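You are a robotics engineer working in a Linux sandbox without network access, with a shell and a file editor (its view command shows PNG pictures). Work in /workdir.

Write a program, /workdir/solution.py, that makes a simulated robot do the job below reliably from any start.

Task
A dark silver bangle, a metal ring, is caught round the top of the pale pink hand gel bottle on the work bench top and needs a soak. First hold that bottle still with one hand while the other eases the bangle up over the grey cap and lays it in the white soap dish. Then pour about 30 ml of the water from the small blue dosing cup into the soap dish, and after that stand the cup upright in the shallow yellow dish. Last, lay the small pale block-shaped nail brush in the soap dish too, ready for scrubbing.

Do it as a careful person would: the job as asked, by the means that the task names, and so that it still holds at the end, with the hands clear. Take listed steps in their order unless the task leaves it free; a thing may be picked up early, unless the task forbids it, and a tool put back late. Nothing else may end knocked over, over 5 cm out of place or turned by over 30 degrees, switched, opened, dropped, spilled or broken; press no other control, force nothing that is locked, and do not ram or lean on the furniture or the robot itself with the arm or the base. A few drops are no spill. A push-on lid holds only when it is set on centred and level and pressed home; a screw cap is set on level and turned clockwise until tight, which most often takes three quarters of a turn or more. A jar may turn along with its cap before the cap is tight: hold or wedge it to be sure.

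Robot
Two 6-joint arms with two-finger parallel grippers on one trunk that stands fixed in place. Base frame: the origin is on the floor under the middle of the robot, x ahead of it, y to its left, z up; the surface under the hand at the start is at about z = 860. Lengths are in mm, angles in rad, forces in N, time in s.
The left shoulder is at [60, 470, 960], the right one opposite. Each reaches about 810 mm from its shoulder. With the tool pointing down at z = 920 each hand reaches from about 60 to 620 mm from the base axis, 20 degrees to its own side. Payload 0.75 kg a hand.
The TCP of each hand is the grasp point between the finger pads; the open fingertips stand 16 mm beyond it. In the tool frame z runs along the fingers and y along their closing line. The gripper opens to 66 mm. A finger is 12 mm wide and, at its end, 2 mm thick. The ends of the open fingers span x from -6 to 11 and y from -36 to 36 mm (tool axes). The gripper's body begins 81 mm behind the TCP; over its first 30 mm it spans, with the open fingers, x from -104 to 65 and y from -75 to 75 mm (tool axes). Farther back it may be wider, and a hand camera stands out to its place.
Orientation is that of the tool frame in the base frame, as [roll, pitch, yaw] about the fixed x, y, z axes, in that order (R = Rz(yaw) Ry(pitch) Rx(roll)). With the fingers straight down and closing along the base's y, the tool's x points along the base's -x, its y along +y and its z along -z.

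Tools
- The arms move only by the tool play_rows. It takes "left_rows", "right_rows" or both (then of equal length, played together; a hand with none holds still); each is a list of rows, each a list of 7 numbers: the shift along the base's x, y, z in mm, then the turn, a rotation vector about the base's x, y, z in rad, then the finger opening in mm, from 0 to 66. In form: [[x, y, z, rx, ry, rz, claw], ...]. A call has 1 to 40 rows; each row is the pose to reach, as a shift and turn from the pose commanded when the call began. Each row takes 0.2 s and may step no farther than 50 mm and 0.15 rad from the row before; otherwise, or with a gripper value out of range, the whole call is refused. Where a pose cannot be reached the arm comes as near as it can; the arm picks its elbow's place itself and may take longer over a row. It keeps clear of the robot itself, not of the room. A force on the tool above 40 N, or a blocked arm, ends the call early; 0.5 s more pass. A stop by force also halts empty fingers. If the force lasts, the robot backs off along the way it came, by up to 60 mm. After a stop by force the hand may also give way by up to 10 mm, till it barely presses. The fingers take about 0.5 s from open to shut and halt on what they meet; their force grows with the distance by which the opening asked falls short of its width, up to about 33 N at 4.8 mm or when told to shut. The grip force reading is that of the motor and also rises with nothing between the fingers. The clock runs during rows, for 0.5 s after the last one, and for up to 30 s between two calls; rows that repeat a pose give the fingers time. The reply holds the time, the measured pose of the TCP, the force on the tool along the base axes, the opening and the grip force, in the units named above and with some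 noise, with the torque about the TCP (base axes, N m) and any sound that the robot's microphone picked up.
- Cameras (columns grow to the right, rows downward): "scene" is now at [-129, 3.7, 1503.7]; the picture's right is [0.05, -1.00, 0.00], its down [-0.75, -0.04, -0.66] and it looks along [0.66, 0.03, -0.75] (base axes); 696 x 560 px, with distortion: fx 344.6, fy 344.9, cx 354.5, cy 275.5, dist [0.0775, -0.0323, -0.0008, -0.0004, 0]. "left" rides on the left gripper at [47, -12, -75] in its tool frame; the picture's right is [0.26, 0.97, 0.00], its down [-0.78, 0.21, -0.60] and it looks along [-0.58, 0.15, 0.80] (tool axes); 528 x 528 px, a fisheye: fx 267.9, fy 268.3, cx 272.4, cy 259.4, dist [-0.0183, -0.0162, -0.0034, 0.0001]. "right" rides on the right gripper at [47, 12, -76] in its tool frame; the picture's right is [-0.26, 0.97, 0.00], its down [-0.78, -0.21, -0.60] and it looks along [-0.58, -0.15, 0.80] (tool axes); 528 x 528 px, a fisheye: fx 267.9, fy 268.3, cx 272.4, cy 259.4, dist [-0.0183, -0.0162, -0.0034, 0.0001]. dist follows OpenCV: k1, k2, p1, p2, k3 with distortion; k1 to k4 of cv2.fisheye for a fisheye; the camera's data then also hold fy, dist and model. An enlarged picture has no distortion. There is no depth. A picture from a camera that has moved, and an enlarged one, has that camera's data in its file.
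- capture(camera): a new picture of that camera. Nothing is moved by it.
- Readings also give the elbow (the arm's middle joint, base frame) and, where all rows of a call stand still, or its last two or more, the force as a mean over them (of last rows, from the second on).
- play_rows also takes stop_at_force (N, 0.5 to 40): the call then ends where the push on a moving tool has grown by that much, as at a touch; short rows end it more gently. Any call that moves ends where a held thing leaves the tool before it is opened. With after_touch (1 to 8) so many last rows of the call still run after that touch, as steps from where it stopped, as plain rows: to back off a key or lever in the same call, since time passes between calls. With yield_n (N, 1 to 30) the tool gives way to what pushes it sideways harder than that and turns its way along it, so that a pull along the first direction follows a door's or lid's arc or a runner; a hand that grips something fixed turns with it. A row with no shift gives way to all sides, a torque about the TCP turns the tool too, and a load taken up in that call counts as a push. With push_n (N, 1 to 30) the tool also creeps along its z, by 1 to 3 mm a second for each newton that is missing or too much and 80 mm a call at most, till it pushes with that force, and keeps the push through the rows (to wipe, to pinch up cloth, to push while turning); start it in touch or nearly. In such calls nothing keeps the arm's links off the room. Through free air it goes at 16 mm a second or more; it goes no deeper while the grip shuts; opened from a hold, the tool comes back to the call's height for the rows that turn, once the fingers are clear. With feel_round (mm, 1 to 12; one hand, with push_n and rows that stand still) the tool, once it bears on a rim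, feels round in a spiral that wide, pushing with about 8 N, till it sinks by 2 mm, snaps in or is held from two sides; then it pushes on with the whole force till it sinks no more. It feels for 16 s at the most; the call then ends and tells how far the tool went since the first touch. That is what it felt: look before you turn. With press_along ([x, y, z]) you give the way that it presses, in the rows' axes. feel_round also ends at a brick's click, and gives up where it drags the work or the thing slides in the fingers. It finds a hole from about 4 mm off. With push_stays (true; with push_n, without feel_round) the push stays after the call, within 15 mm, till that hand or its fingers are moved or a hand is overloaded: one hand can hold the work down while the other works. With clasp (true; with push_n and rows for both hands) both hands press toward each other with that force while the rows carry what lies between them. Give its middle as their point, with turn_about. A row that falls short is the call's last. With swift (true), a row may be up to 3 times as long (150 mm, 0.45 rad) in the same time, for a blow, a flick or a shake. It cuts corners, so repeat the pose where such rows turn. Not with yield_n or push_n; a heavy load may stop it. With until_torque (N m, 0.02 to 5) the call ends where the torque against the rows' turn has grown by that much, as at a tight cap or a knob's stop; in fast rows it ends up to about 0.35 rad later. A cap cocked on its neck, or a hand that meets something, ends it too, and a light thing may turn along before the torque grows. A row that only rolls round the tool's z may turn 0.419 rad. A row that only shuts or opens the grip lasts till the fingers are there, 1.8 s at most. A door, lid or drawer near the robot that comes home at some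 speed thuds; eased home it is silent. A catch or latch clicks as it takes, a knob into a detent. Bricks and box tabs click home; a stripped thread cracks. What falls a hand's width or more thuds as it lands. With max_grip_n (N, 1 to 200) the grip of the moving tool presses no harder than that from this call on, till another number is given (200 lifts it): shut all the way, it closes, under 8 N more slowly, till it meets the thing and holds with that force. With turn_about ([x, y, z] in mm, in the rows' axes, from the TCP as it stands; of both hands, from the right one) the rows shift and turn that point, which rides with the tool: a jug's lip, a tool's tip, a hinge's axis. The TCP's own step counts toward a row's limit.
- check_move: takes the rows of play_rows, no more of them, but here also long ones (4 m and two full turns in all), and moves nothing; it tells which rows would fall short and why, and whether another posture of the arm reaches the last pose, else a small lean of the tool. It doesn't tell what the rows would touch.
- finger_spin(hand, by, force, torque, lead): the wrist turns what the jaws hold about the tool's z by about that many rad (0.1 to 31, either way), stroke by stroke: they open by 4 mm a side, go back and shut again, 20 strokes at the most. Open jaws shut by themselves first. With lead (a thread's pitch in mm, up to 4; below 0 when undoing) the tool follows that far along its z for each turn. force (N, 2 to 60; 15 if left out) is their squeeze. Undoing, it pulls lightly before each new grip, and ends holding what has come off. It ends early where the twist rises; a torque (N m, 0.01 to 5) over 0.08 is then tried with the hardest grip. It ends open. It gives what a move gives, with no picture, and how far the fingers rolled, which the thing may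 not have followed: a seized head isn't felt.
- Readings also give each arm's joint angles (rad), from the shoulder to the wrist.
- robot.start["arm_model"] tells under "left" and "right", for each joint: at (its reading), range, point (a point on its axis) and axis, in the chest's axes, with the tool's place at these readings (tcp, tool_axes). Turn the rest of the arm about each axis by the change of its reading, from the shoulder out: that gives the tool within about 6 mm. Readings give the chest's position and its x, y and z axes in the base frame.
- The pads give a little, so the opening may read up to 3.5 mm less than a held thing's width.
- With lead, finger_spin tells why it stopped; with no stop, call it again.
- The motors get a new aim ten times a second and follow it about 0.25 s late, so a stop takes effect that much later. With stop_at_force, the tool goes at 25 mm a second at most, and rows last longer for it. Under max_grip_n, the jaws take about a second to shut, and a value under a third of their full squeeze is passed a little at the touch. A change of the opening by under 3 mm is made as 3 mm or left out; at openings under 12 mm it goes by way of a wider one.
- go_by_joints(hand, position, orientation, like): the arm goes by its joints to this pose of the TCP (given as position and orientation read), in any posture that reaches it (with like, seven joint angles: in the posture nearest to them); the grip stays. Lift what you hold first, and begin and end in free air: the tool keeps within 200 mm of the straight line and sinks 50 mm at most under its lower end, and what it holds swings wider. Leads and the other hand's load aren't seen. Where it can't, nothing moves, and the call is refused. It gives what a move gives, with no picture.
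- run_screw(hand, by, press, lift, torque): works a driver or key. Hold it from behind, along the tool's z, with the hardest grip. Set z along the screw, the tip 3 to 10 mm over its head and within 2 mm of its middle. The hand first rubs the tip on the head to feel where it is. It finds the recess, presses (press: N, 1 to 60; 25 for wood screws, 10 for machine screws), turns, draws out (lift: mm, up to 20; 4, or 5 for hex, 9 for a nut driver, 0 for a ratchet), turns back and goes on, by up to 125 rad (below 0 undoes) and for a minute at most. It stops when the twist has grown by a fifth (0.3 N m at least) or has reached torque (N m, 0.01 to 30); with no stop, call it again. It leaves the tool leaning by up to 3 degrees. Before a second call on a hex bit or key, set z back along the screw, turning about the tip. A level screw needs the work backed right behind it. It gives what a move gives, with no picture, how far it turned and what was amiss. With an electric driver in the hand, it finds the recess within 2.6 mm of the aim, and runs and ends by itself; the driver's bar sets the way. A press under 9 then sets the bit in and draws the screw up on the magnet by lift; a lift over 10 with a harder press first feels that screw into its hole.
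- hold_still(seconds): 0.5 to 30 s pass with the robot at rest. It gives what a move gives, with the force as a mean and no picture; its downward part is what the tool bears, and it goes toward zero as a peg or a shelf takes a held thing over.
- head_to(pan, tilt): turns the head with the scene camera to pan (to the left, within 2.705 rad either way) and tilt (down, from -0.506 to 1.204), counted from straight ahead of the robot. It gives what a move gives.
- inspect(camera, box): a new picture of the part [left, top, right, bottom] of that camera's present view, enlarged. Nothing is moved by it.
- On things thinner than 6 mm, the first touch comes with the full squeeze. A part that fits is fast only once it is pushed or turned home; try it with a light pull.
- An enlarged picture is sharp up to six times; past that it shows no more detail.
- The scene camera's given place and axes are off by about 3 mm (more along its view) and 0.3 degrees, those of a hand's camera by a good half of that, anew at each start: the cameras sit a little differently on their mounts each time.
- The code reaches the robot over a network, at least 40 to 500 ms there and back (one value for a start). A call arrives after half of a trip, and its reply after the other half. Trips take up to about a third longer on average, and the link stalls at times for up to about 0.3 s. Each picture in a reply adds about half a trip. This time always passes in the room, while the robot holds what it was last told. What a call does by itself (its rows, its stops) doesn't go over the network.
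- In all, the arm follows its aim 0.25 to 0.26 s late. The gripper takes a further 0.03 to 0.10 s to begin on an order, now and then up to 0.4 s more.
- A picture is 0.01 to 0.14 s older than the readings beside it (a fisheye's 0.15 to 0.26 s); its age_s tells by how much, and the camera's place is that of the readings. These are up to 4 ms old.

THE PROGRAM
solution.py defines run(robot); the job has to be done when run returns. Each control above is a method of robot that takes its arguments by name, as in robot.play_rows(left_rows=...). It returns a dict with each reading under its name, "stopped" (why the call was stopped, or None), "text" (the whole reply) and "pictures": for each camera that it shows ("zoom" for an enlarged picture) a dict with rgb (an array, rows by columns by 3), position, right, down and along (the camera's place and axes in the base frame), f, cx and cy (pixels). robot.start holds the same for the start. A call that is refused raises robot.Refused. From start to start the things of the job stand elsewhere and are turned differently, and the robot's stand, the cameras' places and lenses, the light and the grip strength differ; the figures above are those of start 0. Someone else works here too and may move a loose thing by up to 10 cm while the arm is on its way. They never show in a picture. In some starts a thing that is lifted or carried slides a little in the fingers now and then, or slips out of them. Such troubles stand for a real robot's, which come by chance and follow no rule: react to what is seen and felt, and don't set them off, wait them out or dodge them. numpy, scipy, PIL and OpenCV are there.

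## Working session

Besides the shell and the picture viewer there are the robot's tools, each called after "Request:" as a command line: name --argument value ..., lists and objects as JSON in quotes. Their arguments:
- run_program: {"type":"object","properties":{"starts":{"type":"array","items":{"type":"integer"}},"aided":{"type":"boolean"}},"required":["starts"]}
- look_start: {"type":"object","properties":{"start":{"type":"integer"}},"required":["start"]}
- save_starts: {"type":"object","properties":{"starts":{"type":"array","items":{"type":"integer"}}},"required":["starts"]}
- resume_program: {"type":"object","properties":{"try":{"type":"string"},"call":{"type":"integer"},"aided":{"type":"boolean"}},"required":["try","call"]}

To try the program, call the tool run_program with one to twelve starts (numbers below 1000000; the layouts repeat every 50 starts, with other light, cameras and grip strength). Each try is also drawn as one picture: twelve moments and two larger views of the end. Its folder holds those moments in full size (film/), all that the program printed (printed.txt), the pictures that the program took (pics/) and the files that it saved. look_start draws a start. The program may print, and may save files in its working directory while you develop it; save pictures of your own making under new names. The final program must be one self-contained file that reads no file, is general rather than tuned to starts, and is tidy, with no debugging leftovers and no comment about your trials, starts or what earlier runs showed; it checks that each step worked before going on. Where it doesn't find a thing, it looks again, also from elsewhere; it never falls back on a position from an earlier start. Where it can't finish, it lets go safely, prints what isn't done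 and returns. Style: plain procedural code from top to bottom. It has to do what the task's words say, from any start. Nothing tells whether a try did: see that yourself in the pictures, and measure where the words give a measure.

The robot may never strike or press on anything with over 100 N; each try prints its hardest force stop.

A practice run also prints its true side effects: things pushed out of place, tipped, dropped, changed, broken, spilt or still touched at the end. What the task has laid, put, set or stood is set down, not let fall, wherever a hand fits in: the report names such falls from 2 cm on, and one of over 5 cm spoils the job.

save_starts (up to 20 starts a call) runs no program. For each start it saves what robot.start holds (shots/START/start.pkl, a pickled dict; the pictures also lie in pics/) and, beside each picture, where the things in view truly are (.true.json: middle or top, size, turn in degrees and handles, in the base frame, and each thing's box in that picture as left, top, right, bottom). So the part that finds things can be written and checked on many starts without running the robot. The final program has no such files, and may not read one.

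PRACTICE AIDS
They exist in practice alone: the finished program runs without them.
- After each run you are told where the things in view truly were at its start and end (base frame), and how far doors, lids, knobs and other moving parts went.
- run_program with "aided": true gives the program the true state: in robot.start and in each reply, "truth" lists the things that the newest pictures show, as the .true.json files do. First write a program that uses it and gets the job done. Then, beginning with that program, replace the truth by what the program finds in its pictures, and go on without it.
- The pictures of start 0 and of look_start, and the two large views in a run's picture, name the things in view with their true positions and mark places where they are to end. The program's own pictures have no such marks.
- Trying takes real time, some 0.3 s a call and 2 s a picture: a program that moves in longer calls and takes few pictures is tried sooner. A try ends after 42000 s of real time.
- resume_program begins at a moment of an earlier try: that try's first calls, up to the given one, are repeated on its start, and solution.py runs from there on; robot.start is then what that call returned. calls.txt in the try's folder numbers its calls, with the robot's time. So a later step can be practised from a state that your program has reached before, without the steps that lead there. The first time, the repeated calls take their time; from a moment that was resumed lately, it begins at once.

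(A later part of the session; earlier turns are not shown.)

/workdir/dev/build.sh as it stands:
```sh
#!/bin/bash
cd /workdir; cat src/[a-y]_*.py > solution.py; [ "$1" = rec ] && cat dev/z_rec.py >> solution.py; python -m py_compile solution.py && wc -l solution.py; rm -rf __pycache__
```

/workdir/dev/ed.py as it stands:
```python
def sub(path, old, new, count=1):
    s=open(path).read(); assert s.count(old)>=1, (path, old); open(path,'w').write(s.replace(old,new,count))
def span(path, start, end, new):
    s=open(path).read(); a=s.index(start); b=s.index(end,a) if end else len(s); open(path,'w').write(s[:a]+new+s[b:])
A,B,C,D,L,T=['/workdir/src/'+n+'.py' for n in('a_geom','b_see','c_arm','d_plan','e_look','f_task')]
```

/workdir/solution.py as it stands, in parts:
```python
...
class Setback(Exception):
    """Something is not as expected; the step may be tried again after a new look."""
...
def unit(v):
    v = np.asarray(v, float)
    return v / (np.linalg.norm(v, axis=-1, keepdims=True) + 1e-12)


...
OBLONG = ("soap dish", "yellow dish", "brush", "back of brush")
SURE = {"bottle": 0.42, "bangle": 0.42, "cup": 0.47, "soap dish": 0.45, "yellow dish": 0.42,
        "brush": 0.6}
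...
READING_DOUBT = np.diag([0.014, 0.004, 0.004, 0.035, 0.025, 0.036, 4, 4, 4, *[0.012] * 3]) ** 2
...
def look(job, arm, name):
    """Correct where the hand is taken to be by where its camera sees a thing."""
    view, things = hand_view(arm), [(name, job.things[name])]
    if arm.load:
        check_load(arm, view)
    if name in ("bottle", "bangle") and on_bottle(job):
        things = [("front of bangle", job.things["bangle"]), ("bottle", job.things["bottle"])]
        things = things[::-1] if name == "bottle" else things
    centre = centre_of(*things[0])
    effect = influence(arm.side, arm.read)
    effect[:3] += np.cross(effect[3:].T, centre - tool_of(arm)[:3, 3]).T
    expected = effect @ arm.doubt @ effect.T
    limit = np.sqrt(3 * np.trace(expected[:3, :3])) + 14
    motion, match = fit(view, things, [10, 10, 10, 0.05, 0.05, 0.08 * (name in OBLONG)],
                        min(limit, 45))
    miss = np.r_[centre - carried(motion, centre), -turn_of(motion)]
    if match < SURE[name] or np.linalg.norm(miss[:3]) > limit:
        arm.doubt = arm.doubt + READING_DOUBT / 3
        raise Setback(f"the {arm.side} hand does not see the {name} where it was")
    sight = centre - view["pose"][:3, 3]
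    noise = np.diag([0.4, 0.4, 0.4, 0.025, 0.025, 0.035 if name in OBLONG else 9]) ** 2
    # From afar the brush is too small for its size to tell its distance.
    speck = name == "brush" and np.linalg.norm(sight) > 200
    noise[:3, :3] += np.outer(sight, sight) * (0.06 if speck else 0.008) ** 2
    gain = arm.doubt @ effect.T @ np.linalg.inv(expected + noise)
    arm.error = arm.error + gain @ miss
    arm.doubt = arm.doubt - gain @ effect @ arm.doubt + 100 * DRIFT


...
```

```bash
cd /workdir; cat src/f_*.py
```

```text
# ---------------------------------------------------------------- taking and putting

def degrees(*values):
    return np.radians(np.arange(*values))


def approach(job, arm, name, near):
    """Bring the hand to a pose near a thing, looking at the thing on the way and there."""
    rise(job, arm)
    travel(arm, lookout(job, arm, name, near))
    look(job, arm, name)
    move(arm, near, 20 if arm.load == "cup" else 30, 2)
    look(job, arm, name)


def reach(job, arm, name, near, goal, tolerance):
    approach(job, arm, name, near)
    if gap(near, goal) > 60:
        near = between(near, goal, 0.38)
        move(arm, near, 15, 2)
        look(job, arm, name)
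    settle(arm, near, np.add(tolerance, (1, 1, 6)))
    move(arm, goal, 15)
    settle(arm, goal, tolerance)


def grip(arm, name, force, widths):
    set_claw(arm, 0, force)
    if not widths[0] < arm.width < widths[1]:
        raise Setback(f"the {arm.side} hand has not got hold of the {name}")


def take(job, arm, name, force, widths):
    grip(arm, name, force, widths)
    job.lifted[name] = job.things.pop(name)
    arm.load, arm.hold = name, inverse(tool_of(arm)) @ job.lifted[name]


def release(job, arm, opening, back):
    if arm.load:
        job.things[arm.load], arm.load = tool_of(arm) @ arm.hold, None
        set_claw(arm, arm.width + 4.5)
    set_claw(arm, min(opening, OPEN))
    move(arm, backed(tool_of(arm), back), 20, 0)


def set_down(job, arm):
    """Put the load on a free part of the bench, best where it was taken from."""
    rise(job, arm)
    check_load(arm, hand_view(arm))
    home, options = job.lifted[arm.load][:2, 3], []
    held = cup_turn(arm, 0) if arm.load == "cup" else tool_of(arm)[:3, :3]
    level = BENCH + 1 - (load_points(arm.load, arm.hold) @ held.T)[:, 2].min()
    places = [home, *itertools.product(range(260, 500, 40), range(-300, 301, 40))]
    for (x, y), offset in itertools.product(places, degrees(-60, 61, 20)):
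        outward = bearing([x, y, 0] - SHOULDERS[arm.side])
        turn = turned((outward + offset - bearing(held[:, 2])) * UP) @ held
        options.append((np.linalg.norm(home - [x, y]) / 50 + offset ** 2,
                        way(pose_of([x, y, TRAVEL_HEIGHT], turn), pose_of([x, y, level], turn))))
    above, _, near, goal = cheapest(job, arm, options, OPEN)
    travel(arm, above)
    move(arm, near, 20, 0)
    move(arm, goal, 10)
    settle(arm, goal, 3.5, 1)
    release(job, arm, arm.width + 16, 55)


def dish_height(points, margin):
    """The height of the soap dish under points in its frame, its wall thickened by a margin."""
    outward = np.hypot(points[..., 0] / 54, points[..., 1] / 41.5) + margin / 48
    return np.interp(outward, [0.74, 0.86, 1, 1.08 + margin / 24, 1.1 + margin / 24],
                     [SOAP_FLOOR, 17, SOAP_HEIGHT, SOAP_HEIGHT, 0])


def layings(job, side, start, name, hold, opening):
    """Ways down into the soap dish and out again; they cost by what the load has left to drop."""
    dish, centre = job.things["soap dish"], centre_of(name, hold)
    load, fingers = load_points(name, hold) - centre, finger_points(opening) - centre
    floor = IN_DISH["bangle"] + RING_TUBE + 2 if name == "brush" else SOAP_FLOOR
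    shifts = np.array([[x, y, 0] for x in range(-12, 13, 4) for y in (-4, 0, 4)], float)
    outward = bearing(dish[:3, 3] - SHOULDERS[side])
    options = []
    for azimuth, lean, roll in itertools.product(outward + degrees(-60, 61, 15), degrees(0, 50, 8),
                                                 degrees(-180, 180, 30)):
        turn = tool_turn(azimuth, lean, roll)
        if abs((turn @ hold[:3, :3])[2, 2]) < 0.55:
            continue
        under, beside = (shifts[:, None] + points @ turn.T @ dish[:3, :3]
                         for points in (load, fingers))
        heights = np.maximum((np.maximum(dish_height(under, 1), floor) - under[..., 2]).max(1),
                             (dish_height(beside, 4) + 1 - beside[..., 2]).max(1))
        best = np.argmin(heights + 0.15 * np.linalg.norm(shifts, axis=1))
        goal = pose_of(carried(dish, shifts[best] + heights[best] * UP) - turn @ centre, turn)
        near = shifted(goal, (SOAP_HEIGHT + 10 - heights[best] - under[best, :, 2].min()) * UP)
        options.append((((heights[best] - floor) / 9) ** 2 + effort(start, near),
                        [near, between(near, goal, 0.5), goal, backed(goal, 25), backed(goal, 50)]))
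    return options


def lay_in_soap_dish(job, arm):
    opening = arm.width + 9

    def plan():
        options = layings(job, arm.side, tool_of(arm), arm.load, arm.hold, opening)
        return cheapest(job, arm, options, opening, ("soap dish", "bangle"))

    rise(job, arm)
    approach(job, arm, "soap dish", plan()[0])
    near, _, goal, *_ = plan()
    if effort(tool_of(arm), near) > 0.2:
        move(arm, near, 20)
        look(job, arm, "soap dish")
    move(arm, goal, 12)
    settle(arm, goal, 3.5, 1)
    release(job, arm, opening, 50)


def handiest(job, name, grasps):
    """The hand and the grasp that best suit both taking a thing and laying it in the soap dish.
    Each kind of grasp is given as the opening, the thing's width and its options."""
    best = (2 * COST_LIMIT, None)
    for arm in (job.left, job.right):
        room, ranking, limit = room_for(job, arm, (name,)), [], min(best[0], COST_LIMIT)
        for opening, width, options in grasps:
            cost, poses = best_of(job, arm.side, room, options, finger_points(opening), limit)
            if poses:
                ranking.append((cost, poses, opening, width))
                limit = min(limit, cost + 8)
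        room = room_for(job, arm, ("soap dish", "bangle", name))
        for cost, poses, opening, width in sorted(ranking, key=lambda entry: entry[0])[:4]:
            if cost + 3 < best[0]:
                hold = inverse(poses[-1]) @ job.things[name]
                ends = np.vstack([finger_points(width + 9), load_points(name, hold)])
                options = layings(job, arm.side, poses[0], name, hold, width + 9)
                cost += best_of(job, arm.side, room, options, ends, best[0])[0]
                if cost < best[0]:
                    best = (cost, (arm, poses[0], poses[-1], opening, width))
    if best[1] is None:
        raise Setback(f"neither hand finds a free way to the {name}")
    return best[1]


# ---------------------------------------------------------------- the bangle

def hold_bottle(job):
    arm, options = job.right, []
    for azimuth, lean in itertools.product(degrees(10, 121, 10), degrees(56, 73, 4)):
        grasp = pose_of(job.things["bottle"][:3, 3] + 55 * UP, tool_turn(azimuth, lean))
        options.append((((azimuth - 1.2) / 0.5) ** 2, way(backed(grasp, 75), grasp)))
    near, *_, grasp = cheapest(job, arm, options, OPEN, ("bottle", "bangle"))
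    arm.claw = OPEN
    reach(job, arm, "bottle", near, grasp, (5, 2, 5))
    grip(arm, "bottle", 15, (50, 63))
    job.holder = arm


def let_go_of_bottle(job):
    if job.holder:
        arm, job.holder = job.holder, None
        release(job, arm, OPEN, 55)


def pinch_at(ring, azimuth, lean, roll):
    """The pose in which the fingertips enclose the bangle's near side."""
    frame = turned(np.cross(UP, ring[:3, 2]) * np.sign(ring[2, 2]))
    pose = pose_of(ring[:3, 3] - RING_RADIUS * frame @ heading(azimuth),
                   frame @ tool_turn(azimuth, lean, roll))
    return pose @ pose_of([0, 0, 5.3] - TIP)


def ease_off_bottle(job):
    arm, ring, options = job.left, job.things["bangle"], []
    outward = bearing(ring[:3, 3] - SHOULDERS[arm.side])
    for offset, lean, roll, steeper in itertools.product(degrees(-40, 41, 10), degrees(54, 79, 4),
                                                         (np.pi / 2, -np.pi / 2), (0, 0.08)):
        pinch = pinch_at(ring, outward + offset, lean, roll)
        forward = heading(outward + offset)
        top = shifted(turned_about(ring[:3, 3], steeper * np.cross(forward, UP)) @ pinch,
                      56 * UP - 1.5 * forward)
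        options.append((((lean - 0.94) / 0.15) ** 2 + offset ** 2 + (roll < 0) + 10 * steeper,
                        [backed(pinch, 35), pinch, top]))
    near, pinch, top = cheapest(job, arm, options, 24, ("bottle", "bangle"))
    arm.claw = 24
    approach(job, arm, "bangle", near)
    move(arm, backed(pinch, 8), 12)
    look(job, arm, "bangle")
    move(arm, pinch, 8)
    settle(arm, pinch, (3, 3, 1.5))
    take(job, arm, "bangle", 25, (4, 12))
    move(arm, top, 8)


def pick_up_bangle(job):
    """Take the bangle where it lies flat, with one finger inside it."""
    grasps = []
    for lean, roll in itertools.product(degrees(0, 21, 10), (np.pi / 2, -np.pi / 2)):
        pinches = [shifted(pinch_at(job.things["bangle"], azimuth, lean, roll), 2.5 * UP)
                   for azimuth in degrees(0, 360, 20)]
        grasps.append((26, 2 * RING_TUBE, [(0, way(shifted(p, 35 * UP), p)) for p in pinches]))
    arm, near, pinch, arm.claw, _ = handiest(job, "bangle", grasps)
    reach(job, arm, "bangle", near, pinch, (4, 3, 1.5))
    take(job, arm, "bangle", 25, (4, 12))


def carrier(job):
    return job.left if job.left.load else job.right if job.right.load else None


def soak_bangle(job):
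    survey(job, "bottle", "soap dish", "bangle")
    if not carrier(job) and not lies_in(job, "bangle", "soap dish", 30):
        if on_bottle(job):
            if not job.holder:
                hold_bottle(job)
            ease_off_bottle(job)
        else:
            let_go_of_bottle(job)
            survey(job, "bangle")
            pick_up_bangle(job)
    if carrier(job):
        lay_in_soap_dish(job, carrier(job))
    let_go_of_bottle(job)
    survey(job, "soap dish", "bangle")
    if not lies_in(job, "bangle", "soap dish", 30):
        raise Setback("the bangle does not lie in the soap dish")
    job.laid.add("bangle")


# ---------------------------------------------------------------- the cup

def take_cup(job):
    """The farther off the soap dish is, the flatter the hand lies."""
    arm, cup, options = job.left, job.things["cup"], []
    outward = bearing(cup[:3, 3] - SHOULDERS[arm.side])
    far = np.linalg.norm(job.things["soap dish"][:3, 3] - SHOULDERS[arm.side])
    wish = np.interp(far, [600, 700], [0.9, 1.0])
    for offset, lean in itertools.product(degrees(-70, 71, 10), degrees(45, 58, 3)):
        grasp = pose_of(cup[:3, 3] + 38 * UP, tool_turn(outward + offset, lean))
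        options.append((offset ** 2 + ((lean - wish) / 0.1) ** 2, way(backed(grasp, 75), grasp)))
    near, *_, grasp = cheapest(job, arm, options, OPEN, ("cup",))
    arm.claw = OPEN
    reach(job, arm, "cup", near, grasp, (4, 3, 4))
    take(job, arm, "cup", 12, (40, 55))
    move(arm, shifted(tool_of(arm), 30 * UP), 10)
    check_load(arm, hand_view(arm))


def check_hold_on_cup(job, arm):
    """A cup that hangs by its rim or has swung far in the fingers is put back, to be taken anew."""
    hand = inverse(arm.hold)
    if job.attempt < 3 and (hand[2, 3] > CUP_HEIGHT - 5 or np.pi - tilt_of(hand) < 0.62):
        set_down(job, arm)
        raise Setback("the cup has slid in the fingers")


def rolled(pose, angle):
    return pose @ pose_of(np.zeros(3), turned(angle * UP))


def roll_that_leaves(arm, tool, sense, water):
    """How far the tool must roll for the cup to keep so many ml."""
    rolls = sense * np.linspace(2.6, 0, 53)
    cups = [rolled(tool, roll) @ arm.hold for roll in rolls]
    kept = np.maximum.accumulate([water_under(cup, lip_of(cup)[2]) for cup in cups])
    return np.interp(water, kept, rolls)


def low_over(dish, arm, turn):
    """Some water clings to the cup's wall and leaves at its foot. So the tipped cup has both its
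    lip and its foot over the dish, and goes down as far as the rim."""
    cup = pose_of(np.zeros(3), turn) @ arm.hold
    middle = lip_of(cup) - 25 * cup[:3, 2]
    lowest = (end_points(arm, arm.width) @ turn.T)[:, 2].min()
    return pose_of(dish[:3, 3] - [*middle[:2], lowest - SOAP_HEIGHT], turn)


def pouring(job, arm, keep):
    """The poses from the full cup over the soap dish to the one that keeps so many ml. The cup
    best lies along the dish and dips forward a little, which takes its lip away from the finger."""
    dish, options = job.things["soap dish"], []
    outward = bearing(dish[:3, 3] - SHOULDERS[arm.side])
    for sense, dip in itertools.product((-1, 1), degrees(-16, 9, 4) * (job.water < 60)):
        level = pose_of(np.zeros(3), turned([0, dip, 0]) @ cup_turn(arm, 0))
        rolls = [roll_that_leaves(arm, level, sense, ml) for ml in (job.water + 6, keep)]
        for offset in degrees(-70, 71, 10):
            turn = turned((outward + offset) * UP) @ level[:3, :3]
            first, last = (low_over(dish, arm, turn @ turned(roll * UP)) for roll in rolls)
            start = pose_of(first[:3, 3] + 12 * UP, turn)
            across = (last @ arm.hold)[:3, 2] @ dish[:3, 1]
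            cost = (offset ** 2 + ((0.14 - dip) / 0.12) ** 2 + 3 * across ** 2
                    + (max(abs(rolls[1]) - 1.9, 0) / 0.12) ** 2 + effort(tool_of(arm), start))
            options.append((cost, [*way(start, first, 3), *way(first, last, 3)[1:]]))
    return cheapest(job, arm, options, arm.width, ("soap dish",))


def pour(job, arm, amount):
    """Water runs over the rim ever more slowly, so the cup is tipped for a few ml more."""
    keep = max(job.water - amount - 4, 0.3)
    approach(job, arm, "soap dish", pouring(job, arm, keep)[0])
    check_hold_on_cup(job, arm)
    start, _, first, _, last = pouring(job, arm, keep)
    if effort(tool_of(arm), start) > 0.2:
        move(arm, start, 20)
        look(job, arm, "soap dish")
    job.measured = False
    try:
        move(arm, first, 30, 0)
        move(arm, last, 16, 10)
    finally:
        move(arm, start, 35, 0)


def measure_held_water(job, arm):
    """Show the cup to the scene camera, tipped a little toward it."""
    rise(job, arm)
    tip = turned(np.clip((62 - job.water) / 50, 0, 0.35) * np.array([-0.3, -1, 0]))
    options = [(rising / 100, way(tool_of(arm), pose_of([290, 150, TRAVEL_HEIGHT + rising],
                                                        tip @ cup_turn(arm, -1.5)), 8))
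               for rising in (0, 40, 80, 120)]
    travel(arm, cheapest(job, arm, options, arm.width)[-1])
    cup = tool_of(arm) @ arm.hold
    zoom = zoom_on(job, scene_view(job), centre_of("cup", cup))
    motion, match = fit(zoom, [("cup", cup)], [10, 10, 6, 0.06, 0.06, 0.06], 27)
    if match < SURE["cup"]:
        raise Setback("the cup is not seen in the hand")
    water = water_seen(zoom, motion @ cup)
    if water > job.water + 4:
        raise Setback("the water is not seen in the cup")
    job.water, job.measured = water, True


def measure_standing_water(job, scene):
    cup = job.things["cup"]
    zoom = zoom_on(job, scene, centre_of("cup", cup))
    water = water_seen(zoom, fit(zoom, [("cup", cup)], standing("cup"))[0] @ cup)
    if water < DOSE / 2:
        raise Setback("too little water is seen in the cup")
    job.filled = job.water = water


def pour_water(job):
    arm = job.left
    scene = survey(job, "cup", "soap dish", "yellow dish")
    if not arm.load:
        if job.filled is None:
            measure_standing_water(job, scene)
        take_cup(job)
        check_hold_on_cup(job, arm)
    for pours_left in (3, 2, 1, 0):
        if not job.measured:
            measure_held_water(job, arm)
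        missing = DOSE - (job.filled - job.water)
        if missing < 3 or job.water < 3:
            return
        if pours_left:
            pour(job, arm, missing)
    raise Setback("too little water has come out of the cup")


def standings(job, arm):
    """Ways to stand the held cup in the middle of the yellow dish and to draw the hand back."""
    dish, options = job.things["yellow dish"], []
    outward = bearing(dish[:3, 3] - SHOULDERS[arm.side])
    for offset in degrees(-80, 81, 10):
        turn = cup_turn(arm, outward + offset)
        goal = pose_of(dish[:3, 3] + (YELLOW_FLOOR + 0.5) * UP - turn @ arm.hold[:3, 3], turn)
        near = shifted(goal, 35 * UP)
        options.append((offset ** 2 + effort(tool_of(arm), near), [near, goal, backed(goal, 55)]))
    return cheapest(job, arm, options, OPEN, ("yellow dish",))


def stand_cup(job):
    arm = job.left
    if job.attempt:
        survey(job, "cup", "yellow dish")
    if not arm.load:
        if lies_in(job, "cup", "yellow dish", 22):
            return
        take_cup(job)
    approach(job, arm, "yellow dish", standings(job, arm)[0])
    near, goal, _ = standings(job, arm)
    if effort(tool_of(arm), near) > 0.2:
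        move(arm, near, 20)
        look(job, arm, "yellow dish")
    move(arm, goal, 10)
    settle(arm, goal, 3.5, 1)
    release(job, arm, arm.width + 16, 55)
    survey(job, "cup", "yellow dish")
    if not lies_in(job, "cup", "yellow dish", 22):
        raise Setback("the cup does not stand in the yellow dish")


# ---------------------------------------------------------------- the brush

def take_brush(job):
    """Take the brush's wooden back by its long sides or, where those are hemmed in, by its ends."""
    brush, grasps = job.things["brush"], []
    lowest = BENCH + (0.5 if brush[2, 2] > 0 else 3)
    for quarter, lean in itertools.product((0, 2, 1, 3), degrees(-48, 49, 12)):
        width, options = BRUSH_SIZE[1 - quarter % 2], []
        for skew, sideways in itertools.product(degrees(-24, 25, 8), degrees(-15, 16, 5)):
            azimuth = bearing(brush[:, 0]) + quarter * np.pi / 2 + skew
            turn = turned(sideways * heading(azimuth)) @ tool_turn(azimuth, lean)
            grasp = pose_of(brush[:3, 3] - turn @ TIP, turn)
            grasp[2, 3] += lowest - carried(grasp, finger_points(width + 8))[:, 2].min()
            cost = 2 * (quarter % 2) + (sideways * width / 2.9) ** 2 + (skew * width / 3.6) ** 2
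            options += [(cost + (lean / 0.5) ** 2, [backed(grasp, 35), grasp]),
                        (cost + (lean / 0.5) ** 2 + 0.5, [shifted(grasp, 35 * UP), grasp])]
        grasps.append((min(width + 18, OPEN), width, options))
    arm, near, grasp, arm.claw, width = handiest(job, "brush", grasps)
    reach(job, arm, "brush", near, grasp, (5, 3, 2.5))
    take(job, arm, "brush", 15, (width - 8, width + 6))
    move(arm, near, 15)
    check_load(arm, hand_view(arm))


def lay_brush(job):
    survey(job, "soap dish", "brush")
    if not carrier(job) and not lies_in(job, "brush", "soap dish", 35):
        take_brush(job)
    if carrier(job):
        lay_in_soap_dish(job, carrier(job))
        survey(job, "soap dish", "brush")
    if not lies_in(job, "brush", "soap dish", 35):
        raise Setback("the brush does not lie in the soap dish")


# ---------------------------------------------------------------- the job

STEPS = [("laying the bangle in the soap dish", soak_bangle),
         ("pouring the water", pour_water),
         ("standing the cup in the yellow dish", stand_cup),
         ("laying the brush in the soap dish", lay_brush)]


def step_back(job):
    """Draw empty hands out from among the things, and look at the bench again."""
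    for arm in (job.left, job.right):
        if not arm.load and arm is not job.holder and tool_of(arm)[2, 3] < BENCH + 150:
            release(job, arm, max(arm.claw, arm.width + 12), 45)
    survey(job)


def managed(job, step):
    for job.attempt in range(5):
        try:
            if job.attempt:
                step_back(job)
            step(job)
            return True
        except (Setback, job.robot.Refused) as trouble:
            print(f"Setback: {trouble}")
    return False


def give_up(job):
    """Set a load down, and take the hands away."""
    if carrier(job):
        set_down(job, carrier(job))
    let_go_of_bottle(job)
    for arm in (job.left, job.right):
        park(job, arm)


def run(robot):
    job = SimpleNamespace(robot=robot, left=new_arm(robot, "left"), right=new_arm(robot, "right"),
                          things={}, clutter=cKDTree(np.zeros((1, 3))), holder=None, lifted={},
                          laid=set(), filled=None, water=None, measured=True, attempt=0)
    robot.head_to(pan=0.05, tilt=0.85)
    for number, (_, step) in enumerate(STEPS):
        if not managed(job, step):
            managed(job, give_up)
            print("Not done:", "; ".join(what for what, _ in STEPS[number:]))
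            return
    print(f"Done, with {job.filled - job.water:.0f} ml poured.")
```

```bash
cd /workdir; export OMP_NUM_THREADS=1 OPENBLAS_NUM_THREADS=1
cp -r src dev/src_025
python - <<'EOF'
import sys; sys.path.insert(0,'dev')
from ed import *
sub(L, '''    if match < SURE[name] or np.linalg.norm(miss[:3]) > limit:
        arm.doubt = arm.doubt + READING_DOUBT / 3
        raise Setback(f"the {arm.side} hand does not see the {name} where it was")
    sight = centre - view["pose"][:3, 3]
    noise = np.diag([0.4, 0.4, 0.4, 0.025, 0.025, 0.035 if name in OBLONG else 9]) ** 2
    # From afar the brush is too small for its size to tell its distance.
    speck = name == "brush" and np.linalg.norm(sight) > 200
''', '''    sight = centre - view["pose"][:3, 3]
    # From afar the brush is too small for its size to tell its distance.
    speck = name == "brush" and np.linalg.norm(sight) > 200
    excused = 0.5 * speck * (miss[:3] @ unit(sight)) * unit(sight)
    if match < SURE[name] or np.linalg.norm(miss[:3] - excused) > limit:
        arm.doubt = arm.doubt + READING_DOUBT / 3
        raise Setback(f"the {arm.side} hand does not see the {name} where it was")
    noise = np.diag([0.4, 0.4, 0.4, 0.025, 0.025, 0.035 if name in OBLONG else 9]) ** 2
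''')
EOF
dev/build.sh; grep -n "truth\|pickle\|open(\|imwrite\|np.save\|inject\|recorder" solution.py; grep -n "print(" solution.py; grep -n "^ *#" solution.py | grep -v -- "-----"; awk 'length>100' solution.py; python -m pyflakes solution.py 2>&1 | head; md5sum solution.py
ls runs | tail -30
```

```text
1548 solution.py
1525:            print(f"Setback: {trouble}")
1546:            print("Not done:", "; ".join(what for what, _ in STEPS[number:]))
1548:    print(f"Done, with {job.filled - job.water:.0f} ml poured.")
287:# An outline is a list of (points, tangents, colour). The colour, where one is named, lies on
288:# the side to the right of the tangent as the picture shows it.
446:# How far the readings may be off, in the six joints and in a shift and a turn of the tool,
447:# and how much of that may change over each mm that the tool goes.
1023:    # From afar the brush is too small for its size to tell its distance.
python3.13: No module named pyflakes
241e14620947c7fdd317757e2fe16ddc  solution.py
023_start463
023_start464
023_start473
023_start474
023_start477
023_start481
023_start487
023_start490
023_start498
024_start360
024_start373
024_start376
024_start377
024_start451
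024_start453
024_start454
024_start458
024_start459
024_start465
024_start467
024_start469
025_start334
025_start454
025_start455
025_start457
025_start463
025_start472
025_start474
025_start489
025_start491
```

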